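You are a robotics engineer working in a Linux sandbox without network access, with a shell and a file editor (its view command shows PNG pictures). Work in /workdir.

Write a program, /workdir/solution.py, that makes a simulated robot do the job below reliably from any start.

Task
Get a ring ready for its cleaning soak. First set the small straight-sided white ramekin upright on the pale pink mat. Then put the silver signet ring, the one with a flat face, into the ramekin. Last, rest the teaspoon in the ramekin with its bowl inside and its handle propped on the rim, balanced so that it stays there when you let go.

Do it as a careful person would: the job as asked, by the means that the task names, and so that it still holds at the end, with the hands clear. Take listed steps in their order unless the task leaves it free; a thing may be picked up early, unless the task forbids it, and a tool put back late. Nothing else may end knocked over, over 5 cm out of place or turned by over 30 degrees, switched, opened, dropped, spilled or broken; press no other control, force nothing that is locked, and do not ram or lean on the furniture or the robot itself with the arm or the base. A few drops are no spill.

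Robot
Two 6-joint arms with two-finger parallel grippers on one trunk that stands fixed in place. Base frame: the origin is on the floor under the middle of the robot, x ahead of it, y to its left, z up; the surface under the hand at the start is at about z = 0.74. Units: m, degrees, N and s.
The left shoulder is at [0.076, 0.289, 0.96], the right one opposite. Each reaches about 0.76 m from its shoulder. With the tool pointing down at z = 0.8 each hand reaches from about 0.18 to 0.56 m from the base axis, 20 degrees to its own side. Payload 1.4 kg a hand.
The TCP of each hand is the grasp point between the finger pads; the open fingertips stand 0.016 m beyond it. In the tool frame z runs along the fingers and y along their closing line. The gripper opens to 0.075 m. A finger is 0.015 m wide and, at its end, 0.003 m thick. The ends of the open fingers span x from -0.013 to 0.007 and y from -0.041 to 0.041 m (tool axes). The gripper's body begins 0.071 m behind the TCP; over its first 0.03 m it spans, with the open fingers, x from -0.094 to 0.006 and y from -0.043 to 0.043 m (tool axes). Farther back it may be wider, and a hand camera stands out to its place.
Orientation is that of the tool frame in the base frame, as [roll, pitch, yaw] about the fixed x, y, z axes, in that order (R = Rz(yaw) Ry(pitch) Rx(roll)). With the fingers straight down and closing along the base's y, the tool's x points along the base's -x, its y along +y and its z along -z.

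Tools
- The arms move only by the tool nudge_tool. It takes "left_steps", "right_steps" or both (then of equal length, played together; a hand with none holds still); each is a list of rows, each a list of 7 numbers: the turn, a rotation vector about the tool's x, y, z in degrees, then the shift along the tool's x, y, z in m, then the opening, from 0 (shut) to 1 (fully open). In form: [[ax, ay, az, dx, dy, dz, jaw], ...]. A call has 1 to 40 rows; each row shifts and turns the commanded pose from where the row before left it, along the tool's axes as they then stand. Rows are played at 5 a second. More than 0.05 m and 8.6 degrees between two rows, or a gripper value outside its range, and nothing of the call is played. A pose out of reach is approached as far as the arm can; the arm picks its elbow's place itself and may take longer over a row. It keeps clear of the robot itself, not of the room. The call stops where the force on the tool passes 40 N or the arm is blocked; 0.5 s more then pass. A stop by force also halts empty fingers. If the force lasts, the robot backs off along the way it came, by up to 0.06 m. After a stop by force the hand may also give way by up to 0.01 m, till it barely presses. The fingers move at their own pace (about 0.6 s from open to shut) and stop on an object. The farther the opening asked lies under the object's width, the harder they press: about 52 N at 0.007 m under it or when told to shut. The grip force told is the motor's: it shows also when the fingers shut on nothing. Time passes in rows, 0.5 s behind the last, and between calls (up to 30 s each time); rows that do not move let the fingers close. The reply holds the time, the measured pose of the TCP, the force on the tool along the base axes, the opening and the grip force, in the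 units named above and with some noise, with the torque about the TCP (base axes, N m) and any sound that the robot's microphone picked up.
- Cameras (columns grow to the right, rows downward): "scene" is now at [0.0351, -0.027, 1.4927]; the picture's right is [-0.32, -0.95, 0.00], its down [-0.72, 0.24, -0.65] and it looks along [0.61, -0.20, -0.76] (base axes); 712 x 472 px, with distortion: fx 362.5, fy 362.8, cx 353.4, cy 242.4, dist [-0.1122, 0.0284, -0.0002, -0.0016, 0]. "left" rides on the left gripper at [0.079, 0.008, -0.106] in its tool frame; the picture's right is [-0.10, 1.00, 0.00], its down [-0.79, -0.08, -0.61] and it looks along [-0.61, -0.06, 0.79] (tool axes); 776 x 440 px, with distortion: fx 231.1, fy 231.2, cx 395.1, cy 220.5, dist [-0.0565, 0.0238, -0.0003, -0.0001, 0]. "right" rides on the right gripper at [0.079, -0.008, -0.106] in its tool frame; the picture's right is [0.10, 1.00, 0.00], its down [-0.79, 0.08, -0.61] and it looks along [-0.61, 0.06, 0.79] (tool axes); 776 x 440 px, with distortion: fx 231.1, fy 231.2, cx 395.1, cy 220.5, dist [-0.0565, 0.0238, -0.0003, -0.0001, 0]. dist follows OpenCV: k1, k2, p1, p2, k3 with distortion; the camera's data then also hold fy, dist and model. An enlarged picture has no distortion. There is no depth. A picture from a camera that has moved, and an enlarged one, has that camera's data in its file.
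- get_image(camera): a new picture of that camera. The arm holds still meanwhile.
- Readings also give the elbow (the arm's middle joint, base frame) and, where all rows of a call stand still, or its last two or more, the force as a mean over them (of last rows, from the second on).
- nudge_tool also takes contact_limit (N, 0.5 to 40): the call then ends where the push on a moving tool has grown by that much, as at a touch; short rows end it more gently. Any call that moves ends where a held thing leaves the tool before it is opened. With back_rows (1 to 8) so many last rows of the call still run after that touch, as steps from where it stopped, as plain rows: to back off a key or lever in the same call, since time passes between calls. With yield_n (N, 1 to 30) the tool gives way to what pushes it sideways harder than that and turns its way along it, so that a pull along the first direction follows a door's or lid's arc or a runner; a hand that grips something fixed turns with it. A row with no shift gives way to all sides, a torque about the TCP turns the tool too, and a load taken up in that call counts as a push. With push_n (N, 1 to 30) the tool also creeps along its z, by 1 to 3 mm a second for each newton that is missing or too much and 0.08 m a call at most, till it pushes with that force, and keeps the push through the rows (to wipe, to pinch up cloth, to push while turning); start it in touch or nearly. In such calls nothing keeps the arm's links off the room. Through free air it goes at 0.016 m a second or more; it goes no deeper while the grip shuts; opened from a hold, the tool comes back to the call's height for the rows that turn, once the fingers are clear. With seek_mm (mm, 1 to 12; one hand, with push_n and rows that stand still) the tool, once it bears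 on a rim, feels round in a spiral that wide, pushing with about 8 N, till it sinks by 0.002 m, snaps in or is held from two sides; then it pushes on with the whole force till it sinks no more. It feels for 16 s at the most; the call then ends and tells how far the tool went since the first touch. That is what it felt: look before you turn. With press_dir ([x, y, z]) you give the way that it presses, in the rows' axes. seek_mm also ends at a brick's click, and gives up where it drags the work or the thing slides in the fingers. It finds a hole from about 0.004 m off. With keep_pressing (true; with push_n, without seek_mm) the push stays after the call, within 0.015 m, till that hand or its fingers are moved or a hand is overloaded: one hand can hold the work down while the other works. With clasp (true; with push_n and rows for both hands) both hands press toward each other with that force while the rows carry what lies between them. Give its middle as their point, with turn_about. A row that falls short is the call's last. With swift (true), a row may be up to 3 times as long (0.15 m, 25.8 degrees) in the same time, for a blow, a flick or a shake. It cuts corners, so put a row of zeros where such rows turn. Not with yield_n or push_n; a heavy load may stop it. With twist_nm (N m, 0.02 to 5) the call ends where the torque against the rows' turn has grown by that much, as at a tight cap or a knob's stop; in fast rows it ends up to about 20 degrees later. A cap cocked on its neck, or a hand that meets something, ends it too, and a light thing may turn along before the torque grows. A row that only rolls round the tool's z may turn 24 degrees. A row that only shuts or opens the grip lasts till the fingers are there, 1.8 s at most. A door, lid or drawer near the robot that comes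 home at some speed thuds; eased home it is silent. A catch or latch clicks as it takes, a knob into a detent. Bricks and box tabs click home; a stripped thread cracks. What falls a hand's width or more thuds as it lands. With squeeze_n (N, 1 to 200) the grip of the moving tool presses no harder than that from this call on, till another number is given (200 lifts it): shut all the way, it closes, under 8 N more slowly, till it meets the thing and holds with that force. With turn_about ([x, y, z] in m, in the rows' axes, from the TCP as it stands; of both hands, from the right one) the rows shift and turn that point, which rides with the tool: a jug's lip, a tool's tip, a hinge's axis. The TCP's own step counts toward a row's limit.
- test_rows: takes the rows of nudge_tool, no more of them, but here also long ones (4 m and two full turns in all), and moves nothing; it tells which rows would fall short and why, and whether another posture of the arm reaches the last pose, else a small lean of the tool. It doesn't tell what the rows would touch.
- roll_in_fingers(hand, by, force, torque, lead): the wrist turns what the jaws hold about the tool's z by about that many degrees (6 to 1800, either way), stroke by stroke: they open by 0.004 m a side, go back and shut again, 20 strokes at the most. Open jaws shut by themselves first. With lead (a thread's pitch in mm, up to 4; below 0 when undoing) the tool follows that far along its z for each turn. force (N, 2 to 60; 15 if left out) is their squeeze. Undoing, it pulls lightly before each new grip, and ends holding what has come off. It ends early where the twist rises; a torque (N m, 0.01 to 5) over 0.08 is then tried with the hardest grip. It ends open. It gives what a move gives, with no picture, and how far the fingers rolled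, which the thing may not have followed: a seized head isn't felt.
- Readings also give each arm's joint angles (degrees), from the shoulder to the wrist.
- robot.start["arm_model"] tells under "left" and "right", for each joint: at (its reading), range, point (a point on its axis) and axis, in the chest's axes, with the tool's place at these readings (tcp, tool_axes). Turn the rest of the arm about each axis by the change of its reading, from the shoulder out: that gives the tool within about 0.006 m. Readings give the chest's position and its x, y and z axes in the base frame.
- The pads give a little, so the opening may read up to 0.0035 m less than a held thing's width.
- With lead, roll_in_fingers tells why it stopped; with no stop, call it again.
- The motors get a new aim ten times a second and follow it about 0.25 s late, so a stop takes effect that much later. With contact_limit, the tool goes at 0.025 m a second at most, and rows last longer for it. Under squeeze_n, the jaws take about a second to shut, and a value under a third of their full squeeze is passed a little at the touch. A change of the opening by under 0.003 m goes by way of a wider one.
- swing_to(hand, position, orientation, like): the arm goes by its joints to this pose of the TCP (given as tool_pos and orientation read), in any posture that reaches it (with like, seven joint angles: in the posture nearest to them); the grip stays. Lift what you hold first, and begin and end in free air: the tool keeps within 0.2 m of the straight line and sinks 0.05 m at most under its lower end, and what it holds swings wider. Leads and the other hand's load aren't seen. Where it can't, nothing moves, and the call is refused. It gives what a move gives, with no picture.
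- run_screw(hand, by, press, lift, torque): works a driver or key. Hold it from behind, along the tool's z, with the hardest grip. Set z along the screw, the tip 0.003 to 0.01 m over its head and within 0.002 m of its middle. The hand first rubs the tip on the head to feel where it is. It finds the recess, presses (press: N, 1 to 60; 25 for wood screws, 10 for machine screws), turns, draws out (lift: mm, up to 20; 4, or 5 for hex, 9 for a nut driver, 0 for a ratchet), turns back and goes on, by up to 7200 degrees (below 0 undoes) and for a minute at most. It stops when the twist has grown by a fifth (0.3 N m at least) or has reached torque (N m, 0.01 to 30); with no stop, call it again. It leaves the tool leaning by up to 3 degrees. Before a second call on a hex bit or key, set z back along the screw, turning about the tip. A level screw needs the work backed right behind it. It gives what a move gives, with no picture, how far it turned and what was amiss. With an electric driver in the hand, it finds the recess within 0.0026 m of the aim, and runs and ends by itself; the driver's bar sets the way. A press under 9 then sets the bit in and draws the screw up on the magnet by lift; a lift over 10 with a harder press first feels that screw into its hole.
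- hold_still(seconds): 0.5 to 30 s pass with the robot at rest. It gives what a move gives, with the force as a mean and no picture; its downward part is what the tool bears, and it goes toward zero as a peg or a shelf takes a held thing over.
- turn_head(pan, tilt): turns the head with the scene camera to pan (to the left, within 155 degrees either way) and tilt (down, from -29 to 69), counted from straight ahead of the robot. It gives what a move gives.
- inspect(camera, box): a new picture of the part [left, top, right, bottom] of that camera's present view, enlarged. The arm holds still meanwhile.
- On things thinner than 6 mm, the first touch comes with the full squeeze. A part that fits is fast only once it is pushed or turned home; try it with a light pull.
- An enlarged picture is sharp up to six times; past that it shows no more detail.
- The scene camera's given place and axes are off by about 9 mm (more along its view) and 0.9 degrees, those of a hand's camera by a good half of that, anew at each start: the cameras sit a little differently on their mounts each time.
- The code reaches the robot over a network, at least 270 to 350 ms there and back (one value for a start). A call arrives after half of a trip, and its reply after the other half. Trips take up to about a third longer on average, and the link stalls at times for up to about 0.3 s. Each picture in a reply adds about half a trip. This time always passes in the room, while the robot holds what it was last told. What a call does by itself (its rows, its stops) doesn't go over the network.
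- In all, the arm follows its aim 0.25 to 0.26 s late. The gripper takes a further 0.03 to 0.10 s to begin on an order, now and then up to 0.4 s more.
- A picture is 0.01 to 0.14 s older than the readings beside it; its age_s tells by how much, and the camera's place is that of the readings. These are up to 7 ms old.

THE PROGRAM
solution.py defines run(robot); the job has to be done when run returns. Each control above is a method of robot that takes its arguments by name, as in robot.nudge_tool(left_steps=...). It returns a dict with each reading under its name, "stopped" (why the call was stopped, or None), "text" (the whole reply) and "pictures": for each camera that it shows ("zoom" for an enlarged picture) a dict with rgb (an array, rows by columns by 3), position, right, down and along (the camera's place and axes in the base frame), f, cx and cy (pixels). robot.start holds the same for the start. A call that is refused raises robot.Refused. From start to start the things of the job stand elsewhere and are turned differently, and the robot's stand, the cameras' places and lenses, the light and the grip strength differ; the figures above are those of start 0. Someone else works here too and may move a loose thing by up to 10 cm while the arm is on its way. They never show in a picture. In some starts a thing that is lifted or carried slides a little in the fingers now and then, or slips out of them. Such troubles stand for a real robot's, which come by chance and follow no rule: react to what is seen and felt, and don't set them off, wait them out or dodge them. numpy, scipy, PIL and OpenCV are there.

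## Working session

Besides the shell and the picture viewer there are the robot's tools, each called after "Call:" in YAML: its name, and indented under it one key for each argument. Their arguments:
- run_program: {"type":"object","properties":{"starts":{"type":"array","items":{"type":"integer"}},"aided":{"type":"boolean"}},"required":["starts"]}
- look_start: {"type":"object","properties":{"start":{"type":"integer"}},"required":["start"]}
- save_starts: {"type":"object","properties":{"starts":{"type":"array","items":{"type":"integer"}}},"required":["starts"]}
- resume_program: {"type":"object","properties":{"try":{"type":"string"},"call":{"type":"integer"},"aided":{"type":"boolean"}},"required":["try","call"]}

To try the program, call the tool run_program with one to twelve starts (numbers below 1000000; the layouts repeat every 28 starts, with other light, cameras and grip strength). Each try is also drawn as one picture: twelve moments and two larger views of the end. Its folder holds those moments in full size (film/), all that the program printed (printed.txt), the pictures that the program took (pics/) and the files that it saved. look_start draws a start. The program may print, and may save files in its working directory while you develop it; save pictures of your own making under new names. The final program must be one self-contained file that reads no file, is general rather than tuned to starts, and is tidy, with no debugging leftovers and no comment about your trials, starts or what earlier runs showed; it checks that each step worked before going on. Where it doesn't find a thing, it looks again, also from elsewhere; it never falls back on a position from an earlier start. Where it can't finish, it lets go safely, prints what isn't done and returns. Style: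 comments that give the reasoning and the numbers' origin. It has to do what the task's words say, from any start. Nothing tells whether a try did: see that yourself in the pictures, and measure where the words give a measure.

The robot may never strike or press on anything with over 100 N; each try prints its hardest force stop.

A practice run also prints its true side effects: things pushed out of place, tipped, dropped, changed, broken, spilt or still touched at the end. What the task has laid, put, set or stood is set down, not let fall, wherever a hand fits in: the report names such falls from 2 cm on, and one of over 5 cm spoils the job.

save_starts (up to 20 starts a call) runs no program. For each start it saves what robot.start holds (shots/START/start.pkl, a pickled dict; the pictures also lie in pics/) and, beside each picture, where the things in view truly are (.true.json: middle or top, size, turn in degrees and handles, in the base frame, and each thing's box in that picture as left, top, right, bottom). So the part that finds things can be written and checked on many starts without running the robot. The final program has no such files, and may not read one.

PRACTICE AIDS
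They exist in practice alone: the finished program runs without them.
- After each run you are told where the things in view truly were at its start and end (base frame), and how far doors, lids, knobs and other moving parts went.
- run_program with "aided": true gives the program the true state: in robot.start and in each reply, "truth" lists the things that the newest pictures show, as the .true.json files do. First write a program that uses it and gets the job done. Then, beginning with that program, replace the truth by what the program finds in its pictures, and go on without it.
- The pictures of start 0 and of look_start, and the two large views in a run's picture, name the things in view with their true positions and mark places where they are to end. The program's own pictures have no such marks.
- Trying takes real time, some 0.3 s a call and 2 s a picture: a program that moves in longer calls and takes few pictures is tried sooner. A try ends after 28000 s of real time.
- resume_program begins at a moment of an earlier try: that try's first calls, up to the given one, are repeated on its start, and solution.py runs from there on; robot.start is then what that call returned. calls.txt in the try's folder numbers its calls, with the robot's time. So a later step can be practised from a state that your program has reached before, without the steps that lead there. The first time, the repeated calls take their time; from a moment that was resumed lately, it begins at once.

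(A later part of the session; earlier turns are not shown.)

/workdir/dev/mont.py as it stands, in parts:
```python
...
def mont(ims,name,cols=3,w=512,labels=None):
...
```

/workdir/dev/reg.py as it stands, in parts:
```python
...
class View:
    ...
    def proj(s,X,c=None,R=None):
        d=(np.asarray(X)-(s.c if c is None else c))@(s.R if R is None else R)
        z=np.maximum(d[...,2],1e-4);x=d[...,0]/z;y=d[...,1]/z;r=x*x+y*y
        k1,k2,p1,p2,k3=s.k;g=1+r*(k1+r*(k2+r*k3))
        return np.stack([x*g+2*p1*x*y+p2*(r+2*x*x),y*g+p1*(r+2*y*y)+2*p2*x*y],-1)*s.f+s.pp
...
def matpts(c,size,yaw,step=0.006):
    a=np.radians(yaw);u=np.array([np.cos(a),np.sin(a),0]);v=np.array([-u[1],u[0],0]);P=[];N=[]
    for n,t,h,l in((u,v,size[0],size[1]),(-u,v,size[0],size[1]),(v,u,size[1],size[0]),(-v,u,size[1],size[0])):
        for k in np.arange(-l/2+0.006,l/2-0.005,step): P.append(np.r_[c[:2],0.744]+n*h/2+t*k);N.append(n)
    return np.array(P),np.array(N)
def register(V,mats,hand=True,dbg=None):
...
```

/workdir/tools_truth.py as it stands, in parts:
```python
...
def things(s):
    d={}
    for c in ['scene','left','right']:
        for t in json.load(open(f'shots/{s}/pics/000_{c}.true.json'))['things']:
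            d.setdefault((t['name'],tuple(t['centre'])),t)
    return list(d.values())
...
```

View /workdir/v/a.jpg

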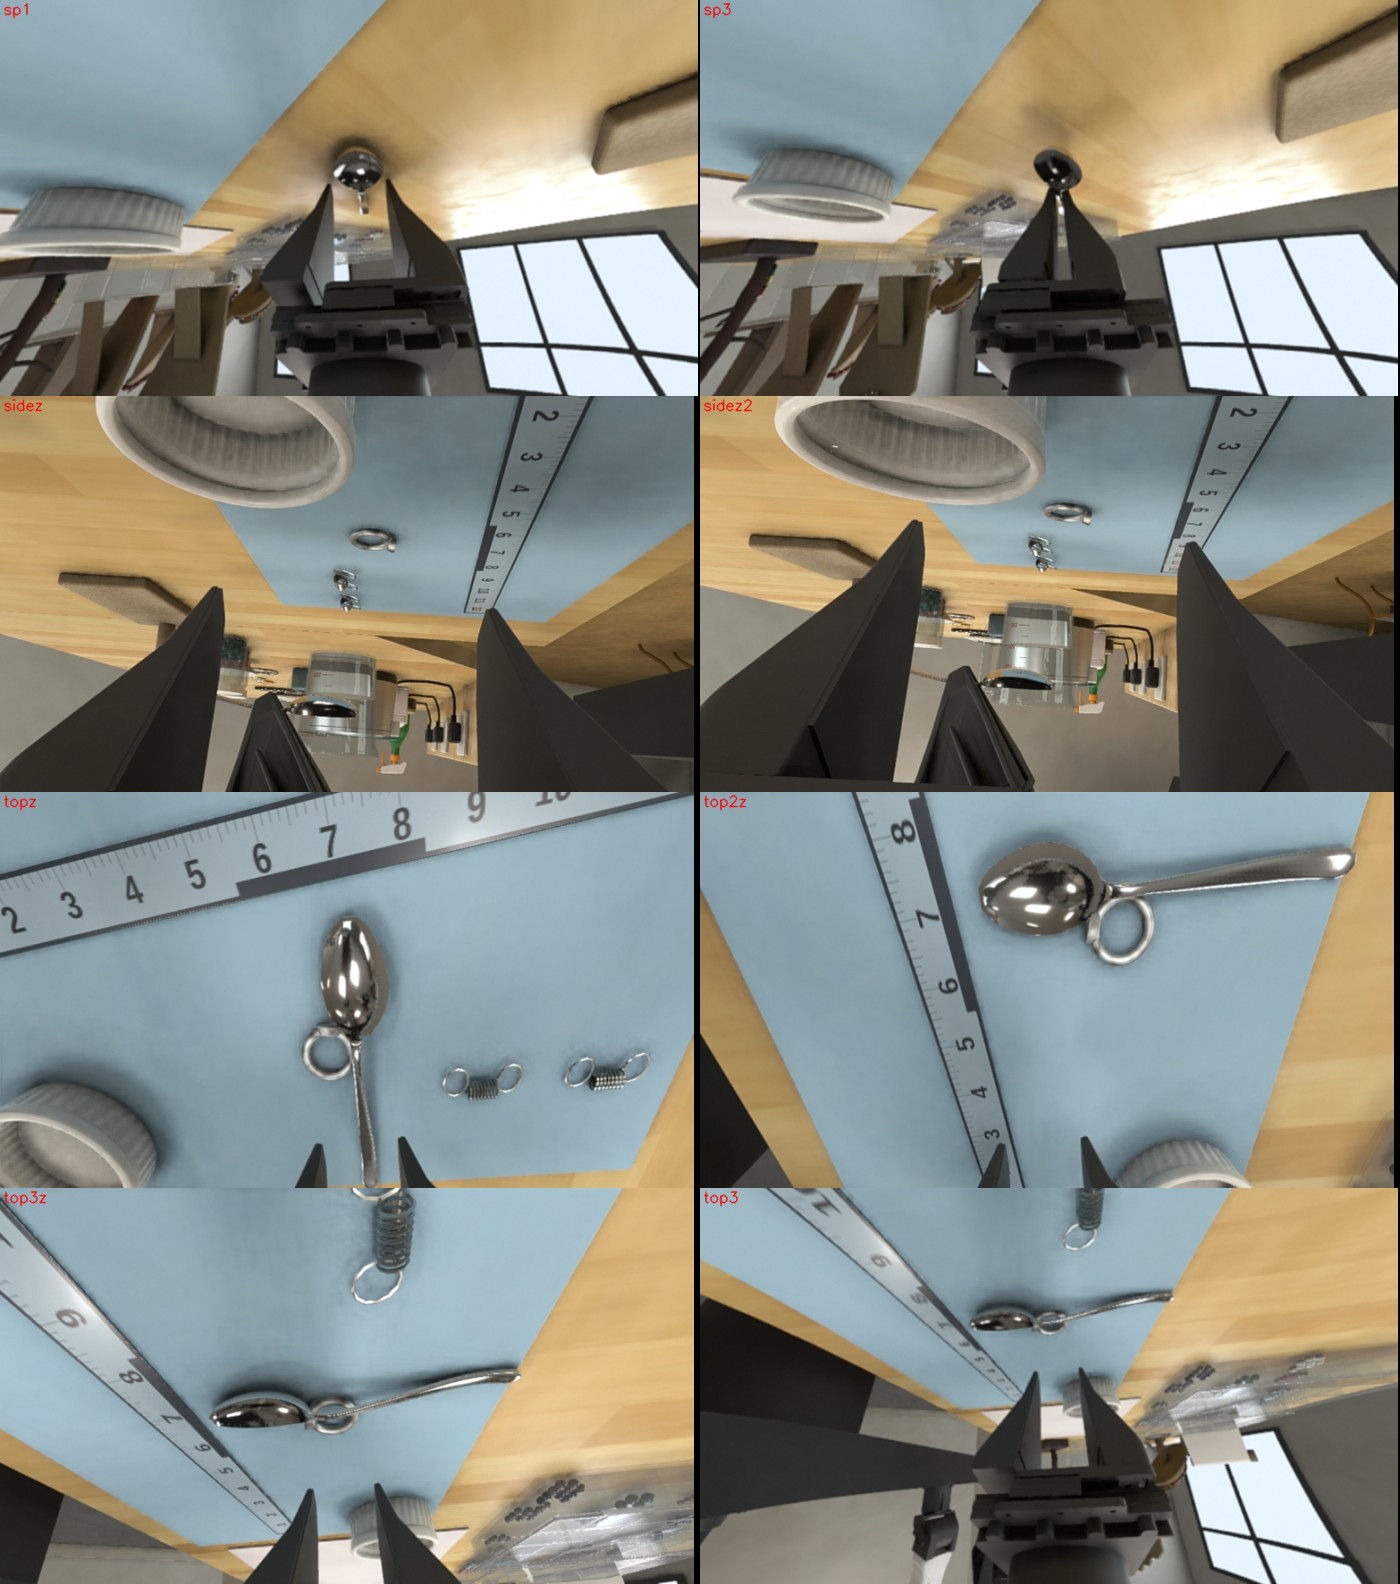

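```bash
cd /workdir; ls; ls dev runs; cat dev/motion.py
```

```text
dev
pics
runs
shots
solution.py
start0
tools_truth.py
v
dev:
__pycache__
base.py
kin.py
mont.py
motion.py
reg.py
trim.sh

runs:
003_start3
004_start3
004_start31
005_start3
005_start31
005_start59
006_start3
007_start4
007_start9
008_start9
009_start9
010_start15
import numpy as np
from scipy.spatial.transform import Rotation as Rot
TIP = np.array([0.001, 0.0, 0.016])
DOWN = np.diag([-1.0, 1.0, -1.0])
def turn(rotvec_deg):
    return Rot.from_rotvec(rotvec_deg, degrees=True).as_matrix()
def rotvec(R):
    return Rot.from_matrix(R).as_rotvec(degrees=True)
def attitude(pose):
    pose = np.asarray(pose, float)
    return Rot.from_euler('ZXY', pose[..., [3, 5, 4]] * [1, 1, -1], degrees=True).as_matrix() @ DOWN
class Arm:
    def __init__(self, robot, side):
        self.robot, self.side = robot, side
        start = robot.start
        model, real = start['arm_model'][side], [0, 1, 3, 4, 5, 6]
        chest, origin = np.array(start['chest axes']).T, np.array(start['chest position'])
        self.at, self.range = np.array(model['at'])[real], np.array(model['range'])[real]
        self.points = np.array(model['point'])[real] @ chest.T + origin
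        self.axes = np.array(model['axis'])[real] @ chest.T
        self.axes /= np.linalg.norm(self.axes, axis=1)[:, None]
        self.R0 = Rot.from_matrix(chest @ np.array(model['tool_axes']).T).as_matrix()
        self.tip0 = chest @ model['tcp'] + origin + self.R0 @ TIP
        self.shift, self.skew = np.zeros(3), np.eye(3)
        self.jaw = 1.0
        self.read(start)
        self.aim = (self.tip, self.R)
    def read(self, reply):
        self.reply = reply
        self.R = Rot.from_euler('xyz', reply[self.side + '_orientation'], degrees=True).as_matrix()
        self.tip = reply[self.side + '_tool_pos'] + self.R @ TIP
        self.q = np.array(reply[self.side + '_joint angles'])[[0, 1, 3, 4, 5, 6]]
        self.width = reply[self.side + '_gripper_width']
    def pose(self):
        h, lean, t = Rot.from_matrix(self.skew @ self.R @ DOWN).as_euler('ZXY', degrees=True)
        rough = self.axes[0, 2] * (self.q[0] - self.at[0]) + self.axes[5, 2] * (self.q[5] - self.at[5])
        return np.r_[self.tip + self.shift, rough + (h - rough + 180) % 360 - 180, -t, lean]
    def forward(self, q):
        R, t, P, A = np.tile(np.eye(3), (len(q), 1, 1)), np.zeros((len(q), 3)), [], []
        for i in range(6):
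            P.append(R @ self.points[i] + t); A.append(R @ self.axes[i])
            R = R @ turn(np.outer(q[:, i] - self.at[i], self.axes[i]))
            t = P[-1] - R @ self.points[i]
        return R @ self.tip0 + t, R @ self.R0, np.stack(P, 1), np.stack(A, 1)
    def inverse(self, poses):
        poses = np.atleast_2d(poses); q = np.tile(self.at, (len(poses), 1)); home = np.r_[self.tip0, 0, 0, 0]
        for k in range(1, 25):
            goal = home + (poses - home) * min(1, k / 12)
            tip, R, P, A = self.forward(q)
            e = np.hstack([goal[:, :3] - self.shift - tip, 0.2 * np.radians(rotvec(self.skew.T @ attitude(goal) @ R.transpose(0, 2, 1)))])
            J = np.concatenate([np.cross(A, tip[:, None] - P), 0.2 * A], 2)
            dq = np.linalg.solve(J @ J.transpose(0, 2, 1) + 2e-4 * np.eye(6), J @ e[..., None])[..., 0]
            q = np.clip(q + np.clip(np.degrees(dq), -20, 20), *self.range.T)
        return q, np.linalg.norm(e, axis=1)
    def play(self, rows, **options):
        self.read(self.robot.nudge_tool(**{self.side + '_steps': np.asarray(rows, float).tolist()}, **options))
        if self.reply['stopped']:
            self.aim = (self.tip, self.R)
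        return not self.reply['stopped']
    def swing(self, pose):
        R = self.skew.T @ attitude(pose); tip = np.array(pose[:3]) - self.shift
        q = self.inverse(np.array(pose, float))[0][0]
        self.read(self.robot.swing_to(hand=self.side, position=(tip - R @ TIP).tolist(), orientation=Rot.from_matrix(R).as_euler('xyz', degrees=True).tolist(), like=np.insert(q, 2, 0).tolist()))
        self.aim = (tip, R)
    def move(self, *goals, step=0.02):
        path = [self.pose()]
        for goal in goals:
            d = np.asarray(goal, float) - path[-1]
            n = max(2, int(np.ceil(max(np.linalg.norm(d[:3]) / step, np.abs(d[3:]).sum() / 6))))
            path += list(path[-1] + np.outer(np.arange(1, n + 1) / n, d))
        path = np.array(path)
        q, _ = self.inverse(path)
        drag = np.tile([0.22, 0, 0.33, 0.35, 0.33, 0.28], (len(q), 1)); drag[:, 1] = 0.25 + 0.85 * np.abs(np.sin(np.radians(q[:, 1])))
        sense = np.zeros_like(q)
        for k in range(1, len(q)):
            sense[k] = np.clip(sense[k - 1] + (q[k] - q[k - 1]) / 0.15, -1, 1)
        tip, R = self.forward(q)[:2]; tip1, R1 = self.forward(q + sense * drag)[:2]
        tips = path[:, :3] - self.shift + tip1 - tip
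        Rs = R1 @ R.transpose(0, 2, 1) @ self.skew.T @ attitude(path)
        rows = []; a, Ra = self.aim
        for b, Rb in zip(tips[1:], Rs[1:]):
            rows.append([*rotvec(Ra.T @ Rb), *(Ra.T @ (b - Rb @ TIP - a + Ra @ TIP)), self.jaw]); a, Ra = b, Rb
        self.aim = (a, Ra)
        return all(self.play(rows[i:i + 40]) for i in range(0, len(rows), 40))
    def grip(self, width, **options):
        self.jaw = min(1.0, width / 0.075)
        return self.play([[0, 0, 0, 0, 0, 0, self.jaw]], **options)
```

```bash
cd /workdir; cat dev/reg.py; cat dev/mont.py; cat tools_truth.py; cat solution.py
```

```text
import cv2,numpy as np
from scipy.spatial.transform import Rotation as Rot
from scipy.optimize import least_squares
from scipy.ndimage import map_coordinates
class View:
    def __init__(s,p):
        s.rgb=p['rgb'];s.c=np.array(p['position'],float);A=np.column_stack([p['right'],p['down'],p['along']])
        u,_,v=np.linalg.svd(A);s.R=u@v
        s.f=np.array([p['f'],p.get('fy',p['f'])]);s.pp=np.array([p['cx'],p['cy']]);s.k=np.array(p.get('dist',np.zeros(5)),float)
    def proj(s,X,c=None,R=None):
        d=(np.asarray(X)-(s.c if c is None else c))@(s.R if R is None else R)
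        z=np.maximum(d[...,2],1e-4);x=d[...,0]/z;y=d[...,1]/z;r=x*x+y*y
        k1,k2,p1,p2,k3=s.k;g=1+r*(k1+r*(k2+r*k3))
        return np.stack([x*g+2*p1*x*y+p2*(r+2*x*x),y*g+p1*(r+2*y*y)+2*p2*x*y],-1)*s.f+s.pp
    def inside(s,uv,m=3): return (uv[...,0]>m)&(uv[...,1]>m)&(uv[...,0]<s.rgb.shape[1]-1-m)&(uv[...,1]<s.rgb.shape[0]-1-m)
def samp(im,uv): return map_coordinates(im,[uv[...,1],uv[...,0]],order=1,mode='nearest')
def warm(rgb):
    f=cv2.GaussianBlur(rgb.astype(np.float32),(0,0),0.7)+8
    return np.log(f[...,0]/f[...,2])
def matpts(c,size,yaw,step=0.006):
    a=np.radians(yaw);u=np.array([np.cos(a),np.sin(a),0]);v=np.array([-u[1],u[0],0]);P=[];N=[]
    for n,t,h,l in((u,v,size[0],size[1]),(-u,v,size[0],size[1]),(v,u,size[1],size[0]),(-v,u,size[1],size[0])):
        for k in np.arange(-l/2+0.006,l/2-0.005,step): P.append(np.r_[c[:2],0.744]+n*h/2+t*k);N.append(n)
    return np.array(P),np.array(N)
def register(V,mats,hand=True,dbg=None):
    W=warm(V.rgb);G=cv2.GaussianBlur(V.rgb.max(2).astype(np.float32),(0,0),1)
    P=np.vstack([m[0] for m in mats]);N=np.vstack([m[1] for m in mats]);lev=np.concatenate([np.full(len(m[0]),m[2]) for m in mats])
    P=P.copy();P[:,2]-=0.004*(((V.c-P)*N).sum(1)>0)
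    T=np.cross(N,[0,0,1.])
    x=np.zeros(6);pose=lambda x:(V.c+x[:3],Rot.from_rotvec(x[3:]).as_matrix()@V.R)
    for rng in (45,25,10,4,3):
        c,R=pose(x);uv=V.proj(P,c,R);t=V.proj(P+T*1e-3,c,R)-uv;n=np.stack([t[:,1],-t[:,0]],1);n/=np.linalg.norm(n,axis=1)[:,None]+1e-9
        n*=np.sign(((V.proj(P+N*1e-3,c,R)-uv)*n).sum(1))[:,None]
        ok=V.inside(uv)&((P-c)@R[:,2]>0.03)
        s=np.arange(-rng-4,rng+4.1,0.5);L=uv[:,None]+s[None,:,None]*n[:,None]
        w=samp(W,L);g=samp(G,L)*V.inside(L,1)
        i=np.arange(8,len(s)-8);a=(w[:,i-8]+w[:,i-5])/2;b=(w[:,i+8]+w[:,i+5])/2
        good=(np.abs(a-lev[:,None])<0.22)&(b>0.25)&(b-a>0.2)&(np.minimum(g[:,i-8],g[:,i+8])>100)
        d=(w[:,i+2]-w[:,i-2])*good
        j=d.argmax(1);ok&=d.max(1)>0.06
        Q=uv+s[i[j]][:,None]*n
        def res(x):
            c,R=pose(x);return np.r_[((V.proj(P[ok],c,R)-Q[ok])*n[ok]).sum(1),x[:3]/0.02*2,x[3:]/0.08*2]
        x=least_squares(res,x,loss='soft_l1' if rng>20 else 'cauchy',f_scale=max(rng/8,0.7),x_scale=[.01]*3+[.05]*3).x
    r=res(x)[:-6]
    if dbg is not None:
        im=V.rgb.copy()
        for q in Q[ok]: cv2.circle(im,tuple(int(round(k)) for k in q),2,(255,0,0),-1)
        for q in V.proj(P,*pose(x)): 
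            if V.inside(q): cv2.circle(im,tuple(int(round(k)) for k in q),1,(0,160,0),-1)
        dbg.append(im)
    return pose(x),ok.sum(),np.median(np.abs(r)) if len(r) else 9
import cv2,numpy as np
def mont(ims,name,cols=3,w=512,labels=None):
    h=int(w*ims[0].shape[0]/ims[0].shape[1]); out=[]
    for k,i in enumerate(ims):
        if i.ndim==2: i=np.dstack([i]*3)
        s=min(w/i.shape[1],h/i.shape[0]); j=cv2.resize(np.ascontiguousarray(i),None,fx=s,fy=s,interpolation=cv2.INTER_AREA)[:h,:w]
        c=np.zeros((h,w,3),np.uint8); c[:j.shape[0],:j.shape[1]]=j
        if labels: cv2.putText(c,str(labels[k]),(3,14),0,0.5,(255,0,0),1,cv2.LINE_AA)
        out.append(c)
    while len(out)%cols: out.append(out[0]*0)
    cv2.imwrite('/workdir/v/'+name+'.jpg',np.vstack([np.hstack(out[i:i+cols]) for i in range(0,len(out),cols)])[...,::-1],[1,90])
import json,glob,pickle
def things(s):
    d={}
    for c in ['scene','left','right']:
        for t in json.load(open(f'shots/{s}/pics/000_{c}.true.json'))['things']:
            d.setdefault((t['name'],tuple(t['centre'])),t)
    return list(d.values())
if __name__=='__main__':
  for s in range(28):
    st=pickle.load(open(f'shots/{s}/start.pkl','rb'))
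    print('==',s,st['left_tool_pos'],st['right_tool_pos'],st['head pan, tilt'],st['chest position'])
    T=things(s)
    for n in ['bead dish','pink bead mat','silver signet ring','bead spoon']:
        for t in T:
            if t['name']==n: print('   ',n,t['centre'],t['size'],t['yaw'],t['tilt'],t.get('handles',''))
import sys,pickle; sys.path.insert(0,'/workdir/dev')
from motion import *
np.set_printoptions(precision=4,suppress=True,linewidth=170)
out=open('out.txt','w')
def log(*a): print(*a,file=out,flush=True)
def run(robot):
    T={t['name']:t for t in robot.start['truth']}
    L,R=Arm(robot,'left'),Arm(robot,'right'); P={}
    def go(tag,A,g,**k):
        A.move(g,**k); e=A.pose()-g; log(tag,A.reply['stopped'],(e[:3]*1000).round(1),e[3:].round(1),A.reply[A.side+'_ft_force'],A.width)
    def pic(n,cam,box=None):
        P[n]=(robot.inspect(camera=cam,box=box)['pictures']['zoom'] if box else robot.get_image(camera=cam)['pictures'][cam]); P[n]['tool']=(L.tip,L.R,R.tip,R.R)
    L.swing([0.168,0.32,0.955,10,0,0]); R.swing([0.167,-0.273,0.955,14,0,0]); log(L.q,R.q,L.reply['left_elbow'])
    robot.turn_head(pan=0,tilt=62); pic('park','scene')
    go('a',L,[0.35,0.2,0.9,0,22,0],step=0.03)
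    for z in (0.80,0.775,0.775):
        s={t['name']:t for t in robot.get_image(camera='left')['truth']}.get('bead spoon',T['bead spoon']); log(s)
        c=np.array(s['centre']); y=s['yaw']; u=np.array([np.cos(np.radians(y)),np.sin(np.radians(y)),0]); g=c+0.01*u
        h=(y+90)%180-90
        go('over',L,[g[0],g[1],z,h,32,0]); 
    L.grip(0.04); pic('sp0','left')
    go('down',L,[g[0],g[1],0.737,h,32,0],step=0.006); pic('sp1','left'); L.grip(0,squeeze_n=40); log(L.width); pic('sp2','left')
    go('up',L,[g[0],g[1],0.77,h,32,0],step=0.01); pic('sp3','left')
    go('carry',L,[0.46,0.16,0.77,0,32,0]); go('carry',L,[0.46,0.16,0.84,0,32,0])
    go('a',R,[0.3,-0.15,0.9,60,30,0],step=0.03)
    go('a',R,[0.39,-0.01,0.83,85,45,0],step=0.03); pic('side','right'); pic('sidez','right',[250,100,530,280])
    go('a',R,[0.39,-0.01,0.805,85,45,0],step=0.03); pic('sidez2','right',[250,130,530,310])
    go('a',R,[0.3,-0.15,0.9,60,30,0],step=0.03)
    go('carry',L,[0.40,0.14,0.76,0,32,0]); go('down',L,[0.40,0.14,0.742,0,32,0],step=0.005); L.grip(0.03); go('up',L,[0.40,0.14,0.80,0,32,0]); 
    go('up',L,[0.42,0.14,0.80,0,0,0]); pic('top','left'); pic('topz','left',[240,0,540,230])
    go('up',L,[0.36,0.06,0.80,-90,0,0]); pic('top2','left'); pic('top2z','left',[200,0,600,230])
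    go('up',L,[0.40,0.11,0.78,-90,30,0]); pic('top3','left'); pic('top3z','left',[150,0,650,260])
    pickle.dump(P,open('P.pkl','wb'))
```

```bash
cd /workdir; cat dev/trim.sh; ls start0/pics runs/010_start15 runs/003_start3/pics; python3 -c "
import sys,pickle; sys.path.insert(0,'dev')
from mont import mont
P=pickle.load(open('runs/010_start15/P.pkl','rb'))
ks=['park','sp0','sp2','sp3','sidez','sidez2','topz','top2z','top3z']
mont([P[k]['rgb'] for k in ks],'m',3,600,ks)
"
```

```text
runs/003_start3/pics:
000_left.json
000_left.png
000_right.json
000_right.png
000_scene.json
000_scene.png
009_scene.json
009_scene.png
010_zoom.json
010_zoom.png
011_zoom.json
011_zoom.png
012_zoom.json
012_zoom.png
014_left.json
014_left.png
015_zoom.json
015_zoom.png
030_left.json
030_left.png
031_zoom.json
031_zoom.png

runs/010_start15:
P.pkl
calls.txt
film
film.png
out.txt
pics
printed.txt
solution.py

start0/pics:
000_left.json
000_left.png
000_right.json
000_right.png
000_scene.json
000_scene.png
```

View /workdir/v/m.jpg

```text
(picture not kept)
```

View /workdir/start0/pics/000_scene.png

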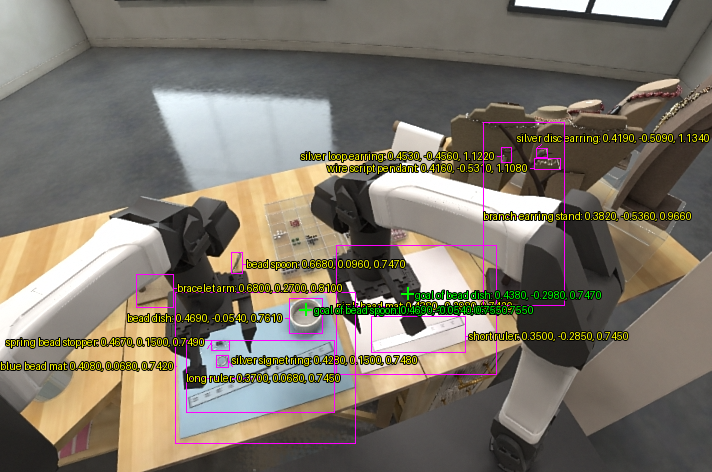

